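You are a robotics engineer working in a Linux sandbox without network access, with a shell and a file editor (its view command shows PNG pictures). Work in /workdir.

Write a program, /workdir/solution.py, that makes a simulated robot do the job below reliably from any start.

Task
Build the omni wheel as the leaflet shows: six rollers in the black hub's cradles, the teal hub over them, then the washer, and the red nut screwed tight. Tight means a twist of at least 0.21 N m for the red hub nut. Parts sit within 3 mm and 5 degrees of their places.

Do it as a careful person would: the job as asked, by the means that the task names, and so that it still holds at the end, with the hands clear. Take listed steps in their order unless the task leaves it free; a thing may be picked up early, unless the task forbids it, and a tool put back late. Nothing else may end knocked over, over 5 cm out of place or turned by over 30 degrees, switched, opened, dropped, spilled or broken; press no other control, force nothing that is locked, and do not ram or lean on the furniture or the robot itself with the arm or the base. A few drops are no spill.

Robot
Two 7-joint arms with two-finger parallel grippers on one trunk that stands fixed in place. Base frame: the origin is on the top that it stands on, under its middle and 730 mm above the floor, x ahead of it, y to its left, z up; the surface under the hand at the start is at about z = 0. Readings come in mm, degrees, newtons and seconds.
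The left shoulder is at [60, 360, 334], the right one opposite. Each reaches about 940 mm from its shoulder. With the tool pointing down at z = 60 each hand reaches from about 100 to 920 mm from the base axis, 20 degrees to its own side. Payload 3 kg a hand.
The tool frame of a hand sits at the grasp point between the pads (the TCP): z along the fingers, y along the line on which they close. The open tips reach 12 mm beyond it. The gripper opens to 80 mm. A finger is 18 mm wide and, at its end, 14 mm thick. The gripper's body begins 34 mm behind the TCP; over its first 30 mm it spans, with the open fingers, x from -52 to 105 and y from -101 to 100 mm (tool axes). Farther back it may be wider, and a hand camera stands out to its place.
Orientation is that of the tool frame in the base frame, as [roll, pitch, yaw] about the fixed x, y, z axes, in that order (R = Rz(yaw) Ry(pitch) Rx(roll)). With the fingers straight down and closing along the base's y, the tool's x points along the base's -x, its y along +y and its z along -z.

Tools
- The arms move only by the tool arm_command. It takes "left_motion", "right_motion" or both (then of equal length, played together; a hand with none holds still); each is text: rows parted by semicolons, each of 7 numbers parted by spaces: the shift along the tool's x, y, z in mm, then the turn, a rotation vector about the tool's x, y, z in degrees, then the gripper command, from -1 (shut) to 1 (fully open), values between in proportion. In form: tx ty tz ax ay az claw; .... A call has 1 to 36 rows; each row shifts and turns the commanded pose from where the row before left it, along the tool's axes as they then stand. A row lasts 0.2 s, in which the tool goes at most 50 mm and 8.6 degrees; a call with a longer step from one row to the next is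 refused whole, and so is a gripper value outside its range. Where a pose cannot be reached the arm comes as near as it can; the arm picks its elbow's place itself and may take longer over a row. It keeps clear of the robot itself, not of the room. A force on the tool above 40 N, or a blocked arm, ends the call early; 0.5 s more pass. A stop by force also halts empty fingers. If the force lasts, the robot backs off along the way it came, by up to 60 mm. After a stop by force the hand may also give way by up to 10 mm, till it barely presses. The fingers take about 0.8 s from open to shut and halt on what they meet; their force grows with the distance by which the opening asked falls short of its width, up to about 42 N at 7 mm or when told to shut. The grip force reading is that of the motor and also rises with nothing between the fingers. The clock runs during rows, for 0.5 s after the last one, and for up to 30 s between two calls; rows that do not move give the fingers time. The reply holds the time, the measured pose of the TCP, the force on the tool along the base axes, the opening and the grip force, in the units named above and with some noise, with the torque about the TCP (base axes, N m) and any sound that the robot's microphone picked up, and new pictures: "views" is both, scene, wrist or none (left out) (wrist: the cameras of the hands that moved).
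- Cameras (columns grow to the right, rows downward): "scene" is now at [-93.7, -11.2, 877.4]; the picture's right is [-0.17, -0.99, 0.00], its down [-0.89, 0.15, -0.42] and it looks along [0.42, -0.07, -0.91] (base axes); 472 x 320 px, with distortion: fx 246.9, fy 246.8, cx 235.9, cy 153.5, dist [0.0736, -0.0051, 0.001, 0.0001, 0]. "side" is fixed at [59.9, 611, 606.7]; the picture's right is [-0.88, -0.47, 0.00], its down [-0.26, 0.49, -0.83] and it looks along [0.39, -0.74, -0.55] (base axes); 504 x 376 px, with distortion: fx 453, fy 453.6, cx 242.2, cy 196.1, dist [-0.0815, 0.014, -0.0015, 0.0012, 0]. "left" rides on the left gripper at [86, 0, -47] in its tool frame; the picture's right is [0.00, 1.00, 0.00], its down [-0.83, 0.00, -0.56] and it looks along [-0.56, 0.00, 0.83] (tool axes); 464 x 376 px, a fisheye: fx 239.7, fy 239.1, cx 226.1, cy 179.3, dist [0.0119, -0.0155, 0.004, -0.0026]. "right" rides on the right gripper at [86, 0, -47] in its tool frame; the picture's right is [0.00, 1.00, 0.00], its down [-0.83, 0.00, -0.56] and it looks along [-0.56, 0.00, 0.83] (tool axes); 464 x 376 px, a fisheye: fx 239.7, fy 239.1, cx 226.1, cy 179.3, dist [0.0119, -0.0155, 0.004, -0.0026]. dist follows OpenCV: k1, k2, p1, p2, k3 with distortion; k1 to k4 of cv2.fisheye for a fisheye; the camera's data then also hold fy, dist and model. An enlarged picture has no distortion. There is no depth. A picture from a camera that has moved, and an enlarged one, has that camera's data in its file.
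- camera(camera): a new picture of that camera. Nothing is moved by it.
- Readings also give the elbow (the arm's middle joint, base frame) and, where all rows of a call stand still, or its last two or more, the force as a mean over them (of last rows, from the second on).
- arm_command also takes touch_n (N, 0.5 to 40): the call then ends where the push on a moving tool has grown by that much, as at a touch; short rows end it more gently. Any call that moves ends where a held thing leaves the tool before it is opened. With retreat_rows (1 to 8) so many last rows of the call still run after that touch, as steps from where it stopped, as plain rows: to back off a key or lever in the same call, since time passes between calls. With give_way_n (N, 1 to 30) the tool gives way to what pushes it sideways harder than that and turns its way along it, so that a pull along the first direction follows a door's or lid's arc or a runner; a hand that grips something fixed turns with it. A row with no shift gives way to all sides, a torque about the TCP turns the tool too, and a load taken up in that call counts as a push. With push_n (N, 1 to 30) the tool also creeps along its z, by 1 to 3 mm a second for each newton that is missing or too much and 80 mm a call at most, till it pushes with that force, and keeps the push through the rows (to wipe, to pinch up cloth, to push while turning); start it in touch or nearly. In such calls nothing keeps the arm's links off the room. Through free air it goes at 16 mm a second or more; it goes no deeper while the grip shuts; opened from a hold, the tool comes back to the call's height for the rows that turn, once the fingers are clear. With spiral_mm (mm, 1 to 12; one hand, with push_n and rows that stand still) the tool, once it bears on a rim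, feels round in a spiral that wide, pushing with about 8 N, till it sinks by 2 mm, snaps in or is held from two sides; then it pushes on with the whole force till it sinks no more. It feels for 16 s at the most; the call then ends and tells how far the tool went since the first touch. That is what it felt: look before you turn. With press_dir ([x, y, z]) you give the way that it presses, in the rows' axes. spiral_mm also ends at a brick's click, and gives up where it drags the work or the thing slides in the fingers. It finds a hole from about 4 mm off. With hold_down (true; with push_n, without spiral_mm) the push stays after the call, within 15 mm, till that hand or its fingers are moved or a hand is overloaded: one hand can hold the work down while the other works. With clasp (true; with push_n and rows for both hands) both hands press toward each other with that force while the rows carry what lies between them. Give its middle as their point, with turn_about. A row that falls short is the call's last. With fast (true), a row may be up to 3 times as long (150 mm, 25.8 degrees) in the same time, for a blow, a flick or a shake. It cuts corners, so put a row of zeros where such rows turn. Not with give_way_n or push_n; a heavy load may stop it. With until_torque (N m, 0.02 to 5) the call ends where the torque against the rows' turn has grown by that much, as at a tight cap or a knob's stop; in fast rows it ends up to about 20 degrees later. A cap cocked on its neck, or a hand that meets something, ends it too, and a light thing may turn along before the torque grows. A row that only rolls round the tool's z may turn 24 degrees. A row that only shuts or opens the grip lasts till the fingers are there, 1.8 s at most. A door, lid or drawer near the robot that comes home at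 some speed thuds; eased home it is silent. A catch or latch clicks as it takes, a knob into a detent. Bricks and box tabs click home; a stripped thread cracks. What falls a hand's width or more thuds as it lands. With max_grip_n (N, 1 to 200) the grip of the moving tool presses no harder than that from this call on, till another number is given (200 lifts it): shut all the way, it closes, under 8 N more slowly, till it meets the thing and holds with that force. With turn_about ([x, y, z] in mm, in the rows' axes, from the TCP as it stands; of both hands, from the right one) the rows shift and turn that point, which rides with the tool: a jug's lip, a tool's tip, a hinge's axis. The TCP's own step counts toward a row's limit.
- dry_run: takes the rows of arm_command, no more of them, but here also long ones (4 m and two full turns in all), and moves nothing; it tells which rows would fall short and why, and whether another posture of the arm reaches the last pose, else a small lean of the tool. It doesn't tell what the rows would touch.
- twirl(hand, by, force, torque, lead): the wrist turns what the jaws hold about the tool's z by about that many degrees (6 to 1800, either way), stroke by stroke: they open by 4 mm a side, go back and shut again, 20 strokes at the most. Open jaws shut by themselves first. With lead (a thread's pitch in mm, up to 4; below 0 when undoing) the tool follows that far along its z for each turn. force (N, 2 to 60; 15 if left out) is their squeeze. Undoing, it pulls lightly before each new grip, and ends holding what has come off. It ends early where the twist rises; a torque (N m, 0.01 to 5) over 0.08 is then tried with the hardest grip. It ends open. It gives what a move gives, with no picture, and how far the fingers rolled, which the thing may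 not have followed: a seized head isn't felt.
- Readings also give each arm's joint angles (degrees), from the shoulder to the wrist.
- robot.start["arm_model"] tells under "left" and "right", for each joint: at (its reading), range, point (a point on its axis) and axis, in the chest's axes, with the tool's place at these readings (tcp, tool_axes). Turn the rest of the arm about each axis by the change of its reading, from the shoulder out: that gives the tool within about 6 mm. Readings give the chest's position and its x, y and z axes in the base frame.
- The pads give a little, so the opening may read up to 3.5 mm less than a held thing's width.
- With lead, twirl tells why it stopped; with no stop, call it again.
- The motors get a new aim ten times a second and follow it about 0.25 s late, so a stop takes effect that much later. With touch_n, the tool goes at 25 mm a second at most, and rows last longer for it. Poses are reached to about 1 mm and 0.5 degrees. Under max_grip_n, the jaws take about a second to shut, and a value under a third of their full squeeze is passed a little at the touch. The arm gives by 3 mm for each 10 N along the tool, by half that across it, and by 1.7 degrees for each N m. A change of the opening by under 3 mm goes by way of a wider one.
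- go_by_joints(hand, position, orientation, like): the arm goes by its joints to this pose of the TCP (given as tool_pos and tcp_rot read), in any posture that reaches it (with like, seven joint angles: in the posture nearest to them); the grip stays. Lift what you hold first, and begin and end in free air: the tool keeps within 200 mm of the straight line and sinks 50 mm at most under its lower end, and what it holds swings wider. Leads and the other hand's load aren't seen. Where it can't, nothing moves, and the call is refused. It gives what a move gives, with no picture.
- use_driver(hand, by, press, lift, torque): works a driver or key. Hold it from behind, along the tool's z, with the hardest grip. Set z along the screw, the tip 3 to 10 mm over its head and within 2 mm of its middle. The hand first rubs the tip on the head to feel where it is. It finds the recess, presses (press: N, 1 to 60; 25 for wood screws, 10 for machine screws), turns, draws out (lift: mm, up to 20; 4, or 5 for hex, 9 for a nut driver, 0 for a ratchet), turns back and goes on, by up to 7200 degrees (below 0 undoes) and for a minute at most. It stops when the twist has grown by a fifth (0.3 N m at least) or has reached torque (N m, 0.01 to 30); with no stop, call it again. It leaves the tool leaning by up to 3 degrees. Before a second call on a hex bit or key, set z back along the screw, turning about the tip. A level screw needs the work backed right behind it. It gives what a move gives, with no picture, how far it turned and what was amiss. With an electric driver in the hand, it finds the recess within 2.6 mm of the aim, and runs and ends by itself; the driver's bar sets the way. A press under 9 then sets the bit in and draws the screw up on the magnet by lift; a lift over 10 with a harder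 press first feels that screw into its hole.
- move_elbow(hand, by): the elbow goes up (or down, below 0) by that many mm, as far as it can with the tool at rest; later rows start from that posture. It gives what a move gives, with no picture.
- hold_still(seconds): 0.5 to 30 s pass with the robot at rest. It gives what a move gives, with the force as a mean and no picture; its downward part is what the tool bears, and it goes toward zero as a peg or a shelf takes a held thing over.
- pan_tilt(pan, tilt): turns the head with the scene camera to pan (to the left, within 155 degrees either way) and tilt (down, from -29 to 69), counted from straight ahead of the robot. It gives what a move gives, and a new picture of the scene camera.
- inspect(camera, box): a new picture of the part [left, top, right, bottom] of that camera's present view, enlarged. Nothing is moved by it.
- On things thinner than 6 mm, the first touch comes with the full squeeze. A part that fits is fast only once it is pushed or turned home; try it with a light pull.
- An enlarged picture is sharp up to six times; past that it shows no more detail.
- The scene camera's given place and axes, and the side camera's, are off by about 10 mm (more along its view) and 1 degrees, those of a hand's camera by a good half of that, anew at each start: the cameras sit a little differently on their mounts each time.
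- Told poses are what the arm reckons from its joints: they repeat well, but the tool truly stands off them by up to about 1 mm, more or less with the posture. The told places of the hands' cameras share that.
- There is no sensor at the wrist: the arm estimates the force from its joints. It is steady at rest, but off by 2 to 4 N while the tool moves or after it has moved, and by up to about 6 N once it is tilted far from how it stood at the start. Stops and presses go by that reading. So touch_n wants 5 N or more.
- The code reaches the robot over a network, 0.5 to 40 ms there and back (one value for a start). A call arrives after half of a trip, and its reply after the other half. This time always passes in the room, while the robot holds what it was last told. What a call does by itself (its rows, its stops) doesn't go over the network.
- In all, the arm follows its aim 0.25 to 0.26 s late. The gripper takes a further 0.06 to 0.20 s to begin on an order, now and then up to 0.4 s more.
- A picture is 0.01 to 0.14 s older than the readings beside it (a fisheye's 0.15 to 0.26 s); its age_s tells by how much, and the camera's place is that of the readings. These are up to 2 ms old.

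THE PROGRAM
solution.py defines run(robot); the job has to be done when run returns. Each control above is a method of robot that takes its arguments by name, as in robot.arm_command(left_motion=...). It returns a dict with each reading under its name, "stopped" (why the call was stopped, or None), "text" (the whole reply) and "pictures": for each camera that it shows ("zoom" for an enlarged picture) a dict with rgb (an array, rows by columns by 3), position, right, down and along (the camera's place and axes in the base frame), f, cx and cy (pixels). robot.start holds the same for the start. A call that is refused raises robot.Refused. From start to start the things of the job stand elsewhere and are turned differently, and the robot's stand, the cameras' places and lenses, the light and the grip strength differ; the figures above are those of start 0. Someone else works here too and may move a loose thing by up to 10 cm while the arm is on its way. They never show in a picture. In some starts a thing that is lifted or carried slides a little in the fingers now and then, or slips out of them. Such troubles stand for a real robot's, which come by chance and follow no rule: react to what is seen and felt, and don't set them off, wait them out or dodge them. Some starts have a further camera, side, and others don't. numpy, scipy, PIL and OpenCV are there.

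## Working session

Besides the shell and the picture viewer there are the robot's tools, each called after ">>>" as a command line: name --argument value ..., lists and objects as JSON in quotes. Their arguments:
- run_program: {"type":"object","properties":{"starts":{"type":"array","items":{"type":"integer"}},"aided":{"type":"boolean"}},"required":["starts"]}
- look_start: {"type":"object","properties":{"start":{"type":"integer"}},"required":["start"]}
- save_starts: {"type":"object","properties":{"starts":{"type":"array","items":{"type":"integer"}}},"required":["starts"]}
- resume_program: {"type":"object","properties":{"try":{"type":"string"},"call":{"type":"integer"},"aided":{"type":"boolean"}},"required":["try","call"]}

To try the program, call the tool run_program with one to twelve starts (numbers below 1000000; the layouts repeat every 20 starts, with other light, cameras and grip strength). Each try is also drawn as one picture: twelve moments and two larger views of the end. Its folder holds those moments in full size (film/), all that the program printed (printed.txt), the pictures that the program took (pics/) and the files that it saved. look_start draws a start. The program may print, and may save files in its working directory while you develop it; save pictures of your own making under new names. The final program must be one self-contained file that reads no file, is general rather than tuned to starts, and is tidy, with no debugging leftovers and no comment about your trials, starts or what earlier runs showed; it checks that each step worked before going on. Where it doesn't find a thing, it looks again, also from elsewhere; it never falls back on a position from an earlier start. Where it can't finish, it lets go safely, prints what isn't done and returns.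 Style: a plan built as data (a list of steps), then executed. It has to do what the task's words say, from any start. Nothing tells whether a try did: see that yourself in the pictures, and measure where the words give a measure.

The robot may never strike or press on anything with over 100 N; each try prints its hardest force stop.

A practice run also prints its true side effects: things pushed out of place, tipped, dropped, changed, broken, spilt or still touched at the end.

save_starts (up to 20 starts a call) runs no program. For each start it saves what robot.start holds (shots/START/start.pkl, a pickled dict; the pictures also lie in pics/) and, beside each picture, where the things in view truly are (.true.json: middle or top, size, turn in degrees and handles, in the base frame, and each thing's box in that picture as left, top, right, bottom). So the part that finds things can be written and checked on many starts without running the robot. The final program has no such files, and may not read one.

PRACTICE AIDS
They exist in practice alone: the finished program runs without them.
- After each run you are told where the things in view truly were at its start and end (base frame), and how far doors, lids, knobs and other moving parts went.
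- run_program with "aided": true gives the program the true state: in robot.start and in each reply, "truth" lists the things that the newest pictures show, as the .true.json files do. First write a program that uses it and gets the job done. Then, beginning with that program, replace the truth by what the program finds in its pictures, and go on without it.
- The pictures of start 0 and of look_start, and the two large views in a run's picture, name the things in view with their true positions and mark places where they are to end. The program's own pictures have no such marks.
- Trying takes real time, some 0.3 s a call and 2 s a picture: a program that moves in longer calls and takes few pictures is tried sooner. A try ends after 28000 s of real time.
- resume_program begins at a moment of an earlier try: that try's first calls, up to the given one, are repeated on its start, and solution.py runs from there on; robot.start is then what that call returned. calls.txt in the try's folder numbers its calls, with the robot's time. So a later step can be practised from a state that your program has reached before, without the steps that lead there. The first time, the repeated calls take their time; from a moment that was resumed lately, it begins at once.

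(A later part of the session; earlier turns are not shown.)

View /tmp/v.png

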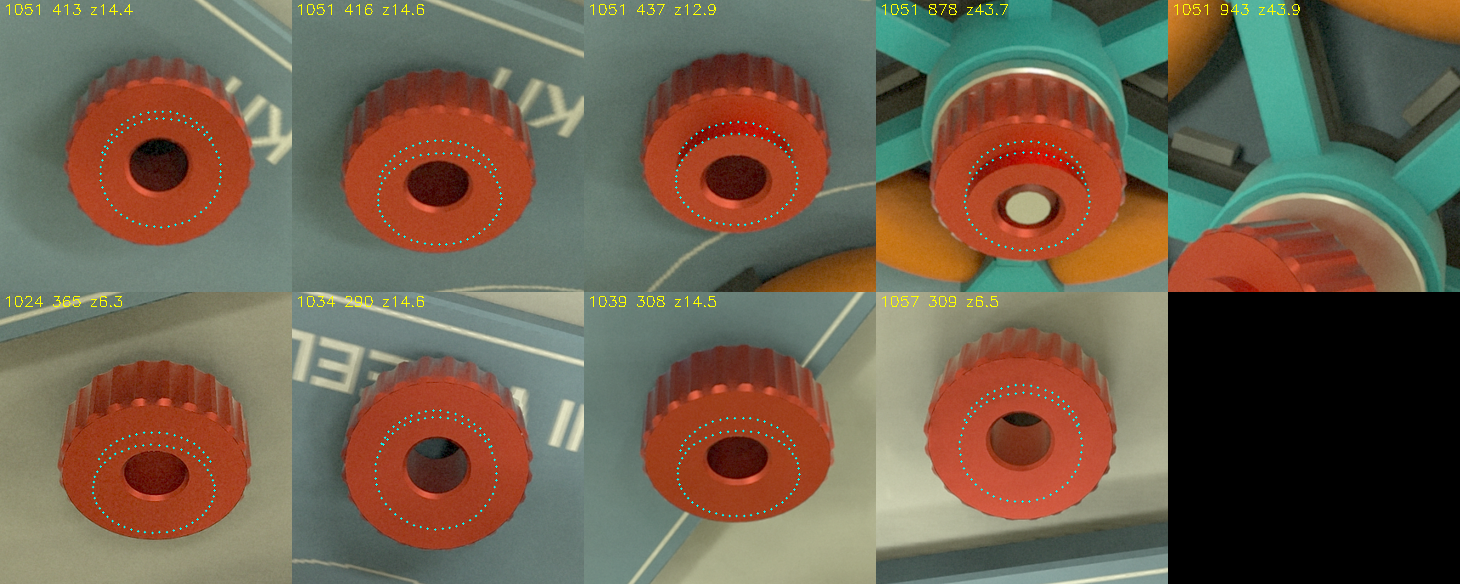

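```bash
cd /workdir && cat build.sh && cat dev/resume.txt dev/inject.txt && wc -l src/*.py dev/harness.py && cat src/a_geom.py src/b_arm.py
```

```text
#!/bin/bash
cd /workdir
if [ "$1" = final ]; then cat src/[a-z]_*.py | grep -v '# DEV$' > solution.py; else cat src/[a-z]_*.py dev/harness.py > solution.py; fi
python3 -m py_compile solution.py && wc -l solution.py
none
{}
  247 src/a_geom.py
   89 src/b_arm.py
  156 src/b_hand.py
  241 src/c_fit.py
  203 src/d_world.py
  288 src/e_see.py
  177 src/f_plan.py
  533 src/g_job.py
  116 dev/harness.py
 2050 total
import contextlib
import functools
import itertools
import math
from collections import Counter, namedtuple

import cv2
import numpy as np
from scipy.ndimage import map_coordinates
from scipy.optimize import least_squares, minimize
from scipy.spatial.transform import Rotation

UP = np.array([0.0, 0.0, 1.0])
BOARD_TOP = 8.0
RING_RADIUS = 60.0


# ---------------------------------------------------------------- poses

def pose(place=(0, 0, 0), axes=None):
    T = np.eye(4)
    T[:3, 3] = place
    if axes is not None:
        T[:3, :3] = axes
    return T


def turn(axis, degrees):
    return pose(axes=Rotation.from_euler(axis, degrees, degrees=True).as_matrix())


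def nudge(v):
    """The pose made of a shift (mm) and a rotation vector (degrees)."""
    return pose(v[:3], Rotation.from_rotvec(np.radians(v[3:6])).as_matrix())


def rotvec(T):
    return np.degrees(Rotation.from_matrix(T[:3, :3]).as_rotvec())


def inv(T):
    return pose(-T[:3, :3].T @ T[:3, 3], T[:3, :3].T)


def apply(T, points):
    return np.asarray(points, float) @ T[:3, :3].T + T[:3, 3]


def norm(v):
    return np.linalg.norm(v, axis=-1)


def unit(v):
    return v / (norm(v)[..., None] + 1e-12)


def wrap(degrees, period=360.0):
    return (degrees + period / 2) % period - period / 2


def angle(u, v):
    return math.degrees(math.acos(np.clip(unit(u) @ unit(v), -1, 1)))


def bearing(v):
    return math.degrees(math.atan2(v[1], v[0]))


def downward(place, yaw):
    """The tool pointing straight down, its camera looking along the bearing yaw."""
    return pose(place) @ turn('z', yaw) @ turn('y', 180)


def raised(T, by):
    return pose(UP * by) @ T


def swung(T, degrees):
    """The pose turned on the spot about the upright."""
    return pose(T[:3, 3], (turn('z', degrees) @ T)[:3, :3])


def circle(radius, z=0.0, count=36):
    a = np.arange(count) * 2 * np.pi / count
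    return np.c_[radius * np.cos(a), radius * np.sin(a), np.full(count, z)]


class Setback(Exception):
    """A step did not work; looking again and retrying may cure it."""


# ---------------------------------------------------------------- pictures

class View:
    """A picture with its camera. mount corrects the camera's told pose."""

    def __init__(self, picture, mount=np.eye(4)):
        self.rgb = picture['rgb']
        axes = np.column_stack([picture[k] for k in ('right', 'down', 'along')])
        self.told = pose(picture['position'], Rotation.from_matrix(axes).as_matrix())
        self.pose = self.told @ mount
        self.focal = np.array([picture['f'], picture.get('fy', picture['f'])])
        self.middle = np.array([picture['cx'], picture['cy']])
        self.fisheye = picture.get('model') == 'fisheye'
        self.dist = np.array(picture.get('dist', np.zeros(5)), float)

    @property
    def eye(self):
        return self.pose[:3, 3]

    def _bend(self, t):
        terms = self.dist[:4] if self.fisheye else self.dist[:2]
        return 1 + sum(k * t ** (2 * i + 2) for i, k in enumerate(terms))

    def project(self, points):
        q = apply(inv(self.pose), points)
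        side = np.hypot(q[..., 0], q[..., 1]) + 1e-9
        off = np.minimum(np.arctan2(side, q[..., 2]), 1.3)
        t = off if self.fisheye else np.tan(off)
        return q[..., :2] * (t * self._bend(t) / side)[..., None] * self.focal + self.middle

    def rays(self, pixels):
        a = (np.asarray(pixels, float) - self.middle) / self.focal
        r = norm(a) + 1e-9
        t = r
        for _ in range(6):
            t = r / self._bend(t)
        off = t if self.fisheye else np.arctan(t)
        local = np.concatenate([a * (np.sin(off) / r)[..., None], np.cos(off)[..., None]], -1)
        return local @ self.pose[:3, :3].T

    def at_height(self, pixels, z):
        d = self.rays(pixels)
        return self.eye + d * ((z - self.eye[2]) / np.minimum(d[..., 2:], -0.05))

    def shows(self, pixels, border=2):
        h, w = self.rgb.shape[:2]
        return np.all((pixels >= border) & (pixels <= np.array([w, h]) - 1 - border), axis=-1)

    def sample(self, image, pixels):
        """Values of an image of this view at fractional pixels; 0 outside it."""
        if image.ndim == 3:
            return np.stack([self.sample(image[..., c], pixels) for c in range(image.shape[2])], -1)
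        return map_coordinates(image.astype(np.float32), [pixels[..., 1], pixels[..., 0]], order=1)

    def from_above(self, image, middle, half, cell):
        """The image laid on the level plane through middle, and each cell's place."""
        steps = np.arange(-half, half + cell / 2, cell)
        y, x = np.meshgrid(steps, steps)
        places = np.stack([x, y, 0 * x], -1) + middle
        return self.sample(image, self.project(places)), places


def blueness(rgb):
    c = cv2.GaussianBlur(rgb.astype(np.float32), (0, 0), 1.0) + 4
    return np.log(c[..., 2] / c[..., 0])


def find_board(view):
    """Rough middle and yaw of the blue kit board, or None."""
    blue, places = view.from_above(blueness(view.rgb) + 10, np.array([350, 0, BOARD_TOP]), 650, 4.0)
    seen = blue > 5
    if not seen.any():
        return None
    mask = (blue > np.median(blue[seen]) + 0.33).astype(np.uint8)
    mask = cv2.morphologyEx(mask, cv2.MORPH_OPEN, np.ones((5, 5), np.uint8))
    count, labels, stats, _ = cv2.connectedComponentsWithStats(mask)
    if count < 2 or stats[1:, 4].max() * 16 < 50000:
        return None
    points = places[labels == 1 + stats[1:, 4].argmax()][:, :2]
    middle, size, yaw = cv2.minAreaRect(points.astype(np.float32))
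    yaw = wrap(yaw + (90 if size[0] > size[1] else 0), 180)
    return pose([*middle, 0]) @ turn('z', yaw)


def thin_lines(view, width):
    """How much brighter each pixel is than its surround, for lines under width pixels."""
    red = cv2.GaussianBlur(view.rgb[..., 0].astype(np.float32), (0, 0), 0.6)
    size = 2 * int(width) + 3
    floor = cv2.morphologyEx(red, cv2.MORPH_OPEN, np.ones((size, size), np.uint8))
    return (red - floor) / (floor + 20)


def search_ring(view, guess, reach):
    """Rough middle of the white ring within reach of guess."""
    scale = view.focal[0] / norm(guess - view.eye)
    lines = np.clip(thin_lines(view, 1.5 * scale), 0, 0.3)
    flat, places = view.from_above(lines, guess, reach + 70, 1.0)
    steps = np.arange(-70, 71.0)
    distance = np.hypot(*np.meshgrid(steps, steps))
    best = (-1.0, guess)
    for radius in RING_RADIUS * np.arange(0.9, 1.11, 0.02):
        off = distance - radius
        stencil = np.exp(-off ** 2 / 3) - 0.5 * np.exp(-off ** 2 / 12)
        score = cv2.matchTemplate(flat, stencil.astype(np.float32), cv2.TM_CCORR)
        i, j = np.unravel_index(score.argmax(), score.shape)
        if score[i, j] > best[0]:
            ahead = places[i + 70, j + 70] - view.eye
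            best = (score[i, j], view.eye + ahead * RING_RADIUS / radius)
    return best[1]


def ring_pixels(view, middle, width):
    """Pixels on the white line that runs within width mm of a ring about middle."""
    lines = thin_lines(view, 1.5 * view.focal[0] / norm(middle - view.eye))
    radii = RING_RADIUS + np.arange(-width, width + 0.01, 0.1)
    pixels = view.project(middle + circle(1, count=180)[:, None] * radii[:, None])
    profile = view.sample(lines, pixels)
    peak, where = profile.max(1), profile.argmax(1)
    weight = np.clip(profile - peak[:, None] / 2, 0, None)
    weight *= np.abs(np.arange(len(radii)) - where[:, None]) < 12
    good = (peak > 0.12) & view.shows(pixels).all(1) & (weight[:, 0] == 0) & (weight[:, -1] == 0)
    return (pixels[good] * weight[good, :, None]).sum(1) / weight[good].sum(1)[:, None]


def ring_misses(view, pixels, middle):
    return norm(view.at_height(pixels, middle[2]) - middle) - RING_RADIUS


def fit_ring(view, guess, widths=(4.0, 2.0), doubt=10.0):
    """Middle of the white ring near guess, or None. doubt: how far its height may be off."""
    middle = guess
    for width in widths:
        pixels = ring_pixels(view, middle, width)
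        if len(pixels) < 40:
            return None
        middle = least_squares(lambda m: np.r_[ring_misses(view, pixels, m) / 0.2, (m[2] - guess[2]) / doubt],
                               middle, loss='soft_l1').x
    return middle if (np.abs(ring_misses(view, pixels, middle)) < 0.7).sum() >= 40 else None


def fit_mount(views, middles):
    """From a hand camera's views of the ring: how it truly sits, the ring's middle, and by how many degrees they disagree."""
    sightings = [ring_pixels(view, middle, 2.5) for view, middle in zip(views, middles)]
    heights = np.array([[view.eye[2]] for view in views])

    def misses(x):
        slack = x[8:].reshape(-1, 3)
        parts = [x[:3] / 10, x[3:6] / 2, (1500 * slack / heights).ravel()]
        for view, pixels, off in zip(views, sightings, slack):
            view.pose = view.told @ nudge(x[:6])
            parts.append(ring_misses(view, pixels, np.r_[x[6:8], BOARD_TOP] + off) / 0.3)
        return np.concatenate(parts)

    x = np.r_[np.zeros(6), np.mean(middles, 0)[:2], np.zeros(3 * len(views))]
    x = least_squares(misses, least_squares(misses, x).x, loss='soft_l1').x
    return nudge(x[:6]), np.r_[x[6:8], BOARD_TOP], np.degrees(np.abs(x[8:].reshape(-1, 3) / heights).max())


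# ---------------------------------------------------------------- arm kinematics

JOINT_MARGIN = 7.0


class Kinematics:
    """Forward and inverse kinematics of one arm, for many postures at once (degrees, mm)."""

    def __init__(self, start, name):
        model = start['arm_model'][name]
        chest = pose(start['chest position'], np.transpose(start['chest axes']))
        self.at = np.array(model['at'])
        self.low, self.high = np.transpose(model['range'])
        self.points = apply(chest, model['point'])
        self.axes = unit(np.array(model['axis']) @ chest[:3, :3].T)
        self.tool = chest @ pose(model['tcp'], Rotation.from_matrix(np.transpose(model['tool_axes'])).as_matrix())
        self.middle, self.sense = (self.low[6] + self.high[6]) / 2, np.sign(self.axes[6] @ self.tool[:3, 2])
        bent = [self.bones(np.r_[0, 0, 0, elbow, 0, 0, 0]) for elbow in (self.high[3] - JOINT_MARGIN, 30)]
        self.spans = [norm(bones[2] - bones[0]) for bones in bent]

    def links(self, q):
        """For each posture, how each of the seven links has moved from its place at the start."""
        spins = np.radians(q - self.at)[..., None] * self.axes
        R = Rotation.from_rotvec(spins.reshape(-1, 3)).as_matrix().reshape(-1, 7, 3, 3)
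        T = np.tile(np.eye(4), (len(R), 7, 1, 1))
        T[..., :3, :3] = R
        T[..., :3, 3] = self.points - np.einsum('njab,jb->nja', R, self.points)
        for j in range(1, 7):
            T[:, j] = T[:, j - 1] @ T[:, j]
        return T

    def forward(self, q):
        return self.links(q)[:, 6] @ self.tool

    def bones(self, q):
        """Shoulder, elbow, wrist and flange of one posture."""
        T = self.links(q)[0]
        return np.array([apply(T[j], self.points[j]) for j in (1, 3, 5, 6)])

    def inverse(self, goals, seeds):
        """Postures near the seeds that reach the goals, and which of them do."""
        q, goals = np.array(seeds, float), np.array(goals)
        for _ in range(30):
            T = self.links(q)
            tool = T[:, 6] @ self.tool
            axes = np.einsum('njab,jb->nja', T[..., :3, :3], self.axes)
            points = np.einsum('njab,jb->nja', T[..., :3, :3], self.points) + T[..., :3, 3]
            spin = Rotation.from_matrix(goals[:, :3, :3] @ tool[:, :3, :3].transpose(0, 2, 1)).as_rotvec()
            miss = np.c_[(goals[:, :3, 3] - tool[:, :3, 3]) / 300, spin]
            if norm(miss).max() < 5e-4:
                break
            J = np.concatenate([np.cross(axes, tool[:, None, :3, 3] - points) / 300, axes], -1)
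            step = np.einsum('nja,na->nj', J, np.linalg.solve(
                J.transpose(0, 2, 1) @ J + 1e-4 * np.eye(6), miss[..., None])[..., 0])
            step *= np.minimum(1, 0.4 / (np.abs(step).max(1, keepdims=True) + 1e-9))
            q = np.clip(q + np.degrees(step), self.low + JOINT_MARGIN, self.high - JOINT_MARGIN)
        return q, norm(miss) < 3e-3

    def may_reach(self, goals):
        """A quick test that rules out the goals whose wrist would be too near to the shoulder or too far."""
        along = goals[:, :3, 2]
        inward = self.points[1] - goals[:, :3, 3] + 207 * along
        span = norm(inward - 88 * unit(inward - along * (inward * along).sum(1, keepdims=True)))
        return (span > self.spans[0] - 5) & (span < self.spans[1] + 15)

    def solve(self, goals):
        """Elbow-up postures for the goals, and a cost for each: infinite where there is none."""
        goals = np.array(goals)
        seeds = np.tile([0.0, 20, 0, 125, 0, 35, 0], (len(goals), 1))
        out = goals[:, :3, 3] - 200 * goals[:, :3, 2] - self.points[1]
        seeds[:, 0] = np.degrees(np.arctan2(out[:, 1], out[:, 0])) * self.axes[0, 2]
        left = self.forward(seeds)[:, :3, :3].transpose(0, 2, 1) @ goals[:, :3, :3]
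        roll = np.degrees(np.arctan2(left[:, 1, 0] - left[:, 0, 1], left[:, 0, 0] + left[:, 1, 1]))
        seeds[:, 6] = self.middle + wrap(roll * self.sense - self.middle)
        q, reached = self.inverse(goals, seeds)
        cramp = np.clip(1 - np.minimum(q - self.low, self.high - q) / 30, 0, None).sum(1)
        return q, np.where(reached, 2 * cramp + np.abs(q[:, [2, 4]]).sum(1) / 60, np.inf)

    def track(self, q, path):
        """The postures along a path from the posture q, or None if it leaves the arm's reach."""
        postures = []
        for T in path:
            (q,), (reached,) = self.inverse([T], [q])
            if not reached:
                return None
            postures.append(q)
        return postures
```

```bash
cd /workdir && cat src/b_hand.py src/c_fit.py
```

```text
# ---------------------------------------------------------------- the hands

SIDES = {'left': 1, 'right': -1}
TIP = 12.0


def backed(T, by):
    return T @ pose([0, 0, -by])


def steps_between(A, B, shift, swing):
    """Evenly spaced poses after A up to B, at most shift mm and swing degrees apart."""
    way, spin = B[:3, 3] - A[:3, 3], rotvec(inv(A) @ B)
    count = max(1, math.ceil(max(norm(way) / shift, norm(spin) / swing)))
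    return [pose(way * s) @ A @ nudge([0, 0, 0, *(spin * s)]) for s in np.arange(1, count + 1) / count]


def apart(A, B):
    """Distance and angle between two poses."""
    return norm(A[:3, 3] - B[:3, 3]), norm(rotvec(inv(A) @ B))


class Hand:
    """One arm with its gripper and its camera."""

    def __init__(self, robot, name, readings):
        self.robot, self.name, self.readings = robot, name, readings
        self.side = SIDES[name]
        self.arm = Kinematics(robot.start, name)
        self.claw = min(self.opening / 40 - 1, 1)
        self.lens = robot.start['pictures'][name]
        self.camera_on_tool = inv(self.tool) @ View(self.lens).told
        self.mount = np.eye(4)
        self.calibrated = False
        self.failed_grasps = []

    def read(self, what):
        return self.readings[f'{self.name}_{what}']

    @property
    def tool(self):
        return pose(self.read('tool_pos'), Rotation.from_euler('xyz', self.read('tcp_rot'), degrees=True).as_matrix())

    @property
    def opening(self):
        return self.read('opening')

    @property
    def posture(self):
        return np.array(self.read('joint angles'))

    @property
    def wrist(self):
        """How far the wrist has rolled about the tool's z from the middle of its range."""
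        return self.arm.sense * (self.posture[6] - self.arm.middle)

    def order(self, control, **arguments):
        reply = getattr(self.robot, control)(**arguments)
        self.readings.update(reply)
        return reply

    def rows(self, poses):
        steps = [inv(A) @ B for A, B in zip([self.tool] + poses, poses)]
        return [[*S[:3, 3], *rotvec(S), self.claw] for S in steps]

    def rest(self, count=2):
        return [[0] * 6 + [self.claw]] * count

    def motion(self, rows):
        return {f'{self.name}_motion': '; '.join(' '.join(f'{v:.3f}' for v in row) for row in rows)}

    def play(self, rows, **options):
        """Runs the rows; tells why they were stopped, or None."""
        for i in range(0, len(rows), 36):
            stopped = self.order('arm_command', **self.motion(rows[i:i + 36]), **options)['stopped']
            if stopped:
                return stopped
        return None

    def follow(self, path, pace=25.0, **options):
        """Moves through the poses of path; tells why it was stopped, or None."""
        poses = [self.tool]
        for T in path:
            poses += steps_between(poses[-1], T, pace, 8.0)
        return self.play(self.rows(poses[1:]) + self.rest(), **options)

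    def move(self, path, pace=25.0):
        """Moves through free air and checks that it arrives."""
        stopped = self.follow(path, pace)
        off, askew = apart(self.tool, path[-1])
        if stopped or off > 4 or askew > 3:
            raise Setback(f'the {self.name} hand did not arrive ({stopped or "out of reach"})')

    def settle(self, T):
        """Takes out the last fraction of a millimetre."""
        for _ in range(2):
            off, askew = apart(self.tool, T)
            if off < 0.4 and askew < 0.5:
                break
            self.move([T], 10)

    def roll(self, by, rate=24.0, sink=0.0, **options):
        """Rolls about the tool's z while going sink mm along it; tells whether a rising twist stopped it."""
        count, goal = max(1, math.ceil(abs(by) / rate)), self.tool @ turn('z', by)
        stopped = self.play([[0, 0, sink / count, 0, 0, by / count, self.claw]] * count + self.rest(), **options)
        if stopped and 'torque grew' in stopped:
            return True
        if stopped or apart(self.tool, goal)[1] > 8:
            raise Setback(f'the {self.name} hand did not roll round ({stopped or "out of reach"})')
        return False

    def dry_run(self, path, beyond):
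        """What the robot itself says about following the path and going on beyond it."""
        corners = [path[i] for i in np.unique(np.linspace(0, len(path) - 1, 30).round().astype(int))]
        return self.robot.dry_run(**self.motion(self.rows([*corners, *beyond])))['text']

    def jump(self, T):
        """Goes by joints to a pose high in free air, taking up the elbow-up posture."""
        angles = Rotation.from_matrix(T[:3, :3]).as_euler('xyz', degrees=True)
        reply = self.order('go_by_joints', hand=self.name, position=T[:3, 3].tolist(),
                           orientation=angles.tolist(), like=self.arm.solve([T])[0][0].tolist())
        self.play(self.rest())
        if reply['stopped'] or apart(self.tool, T)[0] > 10:
            raise Setback(f'the {self.name} arm did not arrive ({reply["stopped"]})')

    def open(self, width):
        self.claw = float(np.clip(width / 40 - 1, -1, 1))
        self.play(self.rest(4))

    def shut(self, force):
        self.claw = -1.0
        self.play(self.rest(5), max_grip_n=force)

    def holds(self, width):
        return self.claw == -1 and width - 6 < self.opening < width + 1.5

    def fingers(self):
        """The two fingers as convex bodies, where they are now."""
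        return [apply(self.tool, np.vstack([block((-9, 9), (0, 14.5), (TIP, -6)), block((-10, 10), (0, 26), (-22, -34))])
                      * [1, side, 1] + [0, side * self.opening / 2, 0]) for side in (1, -1)]

    def view(self):
        return View(self.robot.camera(camera=self.name)['pictures'][self.name], self.mount)

    def zoom(self, points):
        """An enlarged picture that takes in the given points."""
        camera = View(self.lens)
        camera.pose = self.tool @ self.camera_on_tool @ self.mount
        pixels = camera.project(points)
        size = np.array(camera.rgb.shape[1::-1])
        middle, half = (pixels.max(0) + pixels.min(0)) / 2, max(np.ptp(pixels, axis=0).max() / 2, 38)
        low, high = np.clip(middle - half, 0, size - 40), np.clip(middle + half, 40, size)
        reply = self.robot.inspect(camera=self.name, box=[int(v) for v in (*low, *high)])
        return View(reply['pictures']['zoom'], self.mount)


# ---------------------------------------------------------------- fitting shapes to pictures

def lathe(profile, count=36):
    """Points of a round body about z; profile lists (radius, z)."""
    return np.vstack([circle(radius, z, count) for radius, z in profile])


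def block(xs, ys, zs):
    return np.array(list(itertools.product(xs, ys, zs)), float)


def sixfold(points):
    return [apply(turn('z', 60 * k), points) for k in range(6)]


def shares(rgb):
    """Red, green and blue as shares of the strongest of them."""
    c = rgb.astype(np.float32) + 2
    return np.moveaxis(c / c.max(-1, keepdims=True), -1, 0)


def below(value, limit, soft=0.12):
    return np.clip(0.5 + (limit - value) / (2 * soft), 0, 1)


def orange(rgb):
    r, g, b = shares(rgb)
    return np.minimum.reduce([below(g, 0.66), below(-g, -0.24, 0.06), below(b, 0.4), below(-rgb[..., 0].astype(float), -25, 10)])


def red(rgb):
    r, g, b = shares(rgb)
    return np.minimum.reduce([below(g - b, 0.16, 0.06), below(g, 0.55), below(-rgb[..., 0].astype(float), -22, 10)])


def teal(rgb):
    r, g, b = shares(rgb)
    return np.minimum.reduce([below(r, 0.45, 0.08), below(-g, -0.85), below(-rgb[..., 1].astype(float), -25, 10)])


def hull(view, points):
    """Indices and pixels of the corners of a convex body's outline, anticlockwise."""
    pixels = view.project(points)
    corners = cv2.convexHull(pixels.astype(np.float32), returnPoints=False)[:, 0]
    return corners, pixels[corners]


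def outward(corners):
    along = unit(np.roll(corners, -1, 0) - corners)
    return np.c_[along[:, 1], -along[:, 0]]


def covered(pixels, corners, margin):
    return np.einsum('nka,ka->nk', pixels[:, None] - corners, outward(corners)).max(1) < margin


def outline(view, pieces, T, screens, spacing=1.0):
    """Points on the visible outline of convex pieces at pose T, with their normals in the picture."""
    scale = view.focal[0] / norm(T[:3, 3] - view.eye)
    hulls = [hull(view, apply(T, piece)) for piece in pieces]
    hidden = [hull(view, screen)[1] for screen in screens]
    points, normals = [], []
    for piece, (index, corners) in zip(pieces, hulls):
        ends = np.cumsum(norm(np.roll(corners, -1, 0) - corners))
        marks = np.arange(0.25, ends[-1], spacing * scale)
        edge = np.searchsorted(ends, marks)
        back = ((ends[edge] - marks) / np.diff(ends, prepend=0)[edge])[:, None]
        found = piece[index[edge]] * back + piece[np.roll(index, -1)[edge]] * (1 - back)
        pixels = view.project(apply(T, found))
        keep = view.shows(pixels, 6)
        for other in [c for _, c in hulls if c is not corners] + hidden:
            keep &= ~covered(pixels, other, 0.7 * scale)
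        points.append(found[keep])
        normals.append(outward(corners)[edge[keep]])
    return np.vstack(points), np.vstack(normals)


def edges_near(view, colour, pixels, normals, reach):
    """For each pixel, how far along its normal the colour ends, and whether it clearly does."""
    steps = np.linspace(-1, 1, 61) * (reach + 4)
    rgb = view.sample(view.rgb, pixels[:, None] + normals[:, None] * steps[:, None])
    span = max(2, round(3.5 / (steps[1] - steps[0])))
    total = np.cumsum(colour(rgb), 1)
    drop = (2 * total[:, span:-span] - total[:, :-2 * span] - total[:, 2 * span:]) / span
    best = (drop * (1 - 0.5 * (steps[span:-span] / steps[-1]) ** 2)).argmax(1)
    rows = np.arange(len(pixels))
    window = rgb[rows[:, None], best[:, None] + np.arange(2 * span + 1)]
    inside, outside = window[:, :2].mean(1), window[:, -2:].mean(1)
    mix = np.einsum('nka,na->nk', window - outside[:, None], inside - outside) / (norm(inside - outside)[:, None] ** 2 + 1)
    return steps[best] + (np.clip(mix, 0, 1).sum(1) - 0.5) * (steps[1] - steps[0]), drop[rows, best] > 0.3


def soft(misses):
    """Misses tamed so that the large ones count little."""
    return np.sign(misses) * np.sqrt(np.log1p(misses ** 2))


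def fit_outline(view, pieces, colour, T, belief, reaches, screens=lambda T: []):
    """Pose near T at which the outline lies on the colour's edges, and the share of it that does.

    belief(T) gives further misses, in standard deviations; reaches are the search widths in mm."""
    share = 0.0
    for reach in reaches:
        scale = view.focal[0] / norm(T[:3, 3] - view.eye)
        points, normals = outline(view, pieces, T, screens(T))
        if len(points) < 12:
            return T, 0.0
        pixels = view.project(apply(T, points))
        offsets, clear = edges_near(view, colour, pixels, normals, reach * scale)
        if clear.sum() < 12:
            return T, 0.0
        seen = pixels + normals * offsets[:, None]

        def misses(x):
            across = ((view.project(apply(T @ nudge(x), points)) - seen) * normals).sum(1)
            return (across[clear] + x[6]) / max(0.3 * reach * scale, 0.6)

        def softened(x):
            return np.r_[soft(misses(x)), belief(T @ nudge(x)), x[:6] / 50, x[6] / 0.3]

        x = least_squares(softened, np.zeros(7), max_nfev=8).x
        share = (np.abs(misses(x)) < 2).sum() / len(points)
        T = T @ nudge(x)
    return T, share


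def silhouette(view, bodies, swell=0):
    """Mask of the convex bodies in the picture, grown by swell pixels."""
    mask = np.zeros(view.rgb.shape[:2], np.uint8)
    for body in bodies:
        corners = np.clip(hull(view, body)[1], -4000, 4000)
        cv2.fillConvexPoly(mask, np.round(corners * 8).astype(np.int32), 1, shift=3)
    return cv2.dilate(mask, np.ones((2 * swell + 1,) * 2, np.uint8)) > 0


def slide_onto(view, pieces, T, score):
    """How well the shape matches a score picture at best, and its pose moved level to that spot."""
    shrink = min(1.0, 1.5 * norm(T[:3, 3] - view.eye) / view.focal[0])
    shape, score = (cv2.resize(image.astype(np.float32), None, fx=shrink, fy=shrink, interpolation=cv2.INTER_AREA)
                    for image in (silhouette(view, [apply(T, piece) for piece in pieces]), score))
    rim = cv2.dilate(shape, np.ones((7, 7), np.uint8)) - shape
    if shape.sum() < 10 or rim.sum() < 10:
        return 0.0, T
    x, y, w, h = cv2.boundingRect((rim + shape > 0).astype(np.uint8))
    stencil = (shape / shape.sum() - 0.6 * rim / rim.sum())[y:y + h, x:x + w]
    match = cv2.matchTemplate(np.pad(score, ((h // 2,), (w // 2,))), stencil, cv2.TM_CCORR)
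    _, best, _, (u, v) = cv2.minMaxLoc(match)
    pixel = view.project(T[:3, 3]) + np.array([u - w // 2 - x, v - h // 2 - y]) / shrink
    return best, pose(view.at_height(pixel, T[2, 3]), T[:3, :3])


def slopes(view, blur):
    """How fast the three colours change along the picture's columns and rows, per blur pixels."""
    image = np.log(cv2.GaussianBlur(view.rgb.astype(np.float32), (0, 0), blur) + 12)
    return [np.stack(np.gradient(image[..., c], axis=(1, 0)), -1) * blur for c in range(3)]


def edge_strength(field, pixels, normals):
    """From 0 to 1: how clearly an edge crosses each normal at its pixel."""
    flat = pixels.astype(np.float32).reshape(-1, len(normals), 2)
    found = np.stack([cv2.remap(plane, flat, None, cv2.INTER_LINEAR) for plane in field], -2)
    across = norm((found * normals[:, None]).sum(-1))
    along = norm((found * normals[:, None, ::-1] * [1, -1]).sum(-1))
    excess = np.maximum(across - 1.5 * along, 0)
    return excess / (excess + 0.02)


def unscreened(view, points, screens):
    pixels = view.project(points)
    keep = view.shows(pixels, 4)
    for screen in screens:
        keep &= ~covered(pixels, hull(view, screen)[1], 0.4 * view.focal[0] / norm(points[0] - view.eye))
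    return keep


def fit_edges(view, edges, T, screens):
    """The small level shift and turn of T at which straight edges match best, and how well they do."""
    marks = np.vstack([a + np.linspace(0.2, 0.8, 5)[:, None] * (b - a) for a, b in edges])
    pixels = view.project(apply(T, marks))
    tangents = unit(view.project(apply(T, marks + np.repeat(edges[:, 1] - edges[:, 0], 5, 0) / 20)) - pixels)
    keep = unscreened(view, apply(T, marks), screens)
    marks, normals = marks[keep], tangents[keep, ::-1] * [1, -1]
    if len(marks) < 50:
        return np.eye(4), 0.0
    best, match = np.zeros(3), 0.0
    for step in (0.4, 0.12):
        field = slopes(view, max(0.7, 0.8 * step * view.focal[0] / norm(T[:3, 3] - view.eye)))
        trials = best + step * block(*[range(-4, 5)] * 3)
        placed = np.array([apply(T @ nudge([x, y, 0, 0, 0, yaw]), marks) for x, y, yaw in trials])
        scores = edge_strength(field, view.project(placed), normals).mean(1)
        best, match = trials[scores.argmax()], scores.max()
    return nudge([*best[:2], 0, 0, 0, best[2]]), match


def rim_points(view, rims, T, screens):
    """Visible points of round edges at pose T, and their normals in the picture.

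    Each rim is (radius, z, the range of its outward direction's share towards the camera in which it shows)."""
    toward = unit(apply(inv(T), view.eye) * [1, 1, 0])
    rings = [circle(1, count=int(6 * radius)) for radius, _, _ in rims]
    points = np.vstack([ring[(ring @ toward >= low) & (ring @ toward <= high)] * radius + UP * z
                        for ring, (radius, z, (low, high)) in zip(rings, rims)])
    pixels = view.project(apply(T, points))
    tangents = unit(view.project(apply(T @ turn('z', 0.5), points)) - pixels)
    keep = unscreened(view, apply(T, points), screens)
    return points[keep], tangents[keep, ::-1] * [1, -1]


def fit_rims(view, rims, starts, belief, screens, reach):
    """Pose within reach mm of one of the starts at which round edges of any colour match best, and how well."""
    scale = view.focal[0] / norm(starts[0][:3, 3] - view.eye)
    coarse, fine = (slopes(view, max(0.7, blur * scale)) for blur in (0.25, 0.1))
    steps = np.arange(-reach, reach + 0.1, 0.35) * scale
    shifts = block(steps, steps, [0])[:, :2]
    guesses = []
    for T in starts:
        points, normals = rim_points(view, rims, T, screens)
        if len(points) > 30:
            scores = edge_strength(coarse, view.project(apply(T, points)) + shifts[:, None], normals).mean(1)
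            ray = view.rays(view.project(T[:3, 3]) + shifts[scores.argmax()])
            T = pose(view.eye + ray * norm(T[:3, 3] - view.eye), T[:3, :3])
            guesses.append((scores.max() - (soft(belief(T)) ** 2).sum() / 200, T))
    best = (starts[0], 0.0, -np.inf)
    for _, T in sorted(guesses, key=lambda guess: -guess[0])[:3]:
        for field, size in ((coarse, 1.0), (fine, 0.3)):
            points, normals = rim_points(view, rims, T, screens)
            axes = np.column_stack([*view.pose[:3, :2].T, 3 * unit(T[:3, 3] - view.eye)])

            def placed(x):
                return pose(axes @ x[:3]) @ T @ nudge([0, 0, 0, *(5 * x[3:]), 0])

            def match(P):
                return edge_strength(field, view.project(apply(P, points)), normals).mean()

            found = minimize(lambda x: (belief(placed(x)) ** 2).sum() / 200 - match(placed(x)), np.zeros(5), method='Nelder-Mead',
                             options={'initial_simplex': size * 0.3 * np.eye(6, 5, -1), 'xatol': 0.02, 'fatol': 1e-3})
            T = placed(found.x)
        best = max(best, (T, match(T), -found.fun), key=lambda fit: fit[2])
    return best[:2]
```

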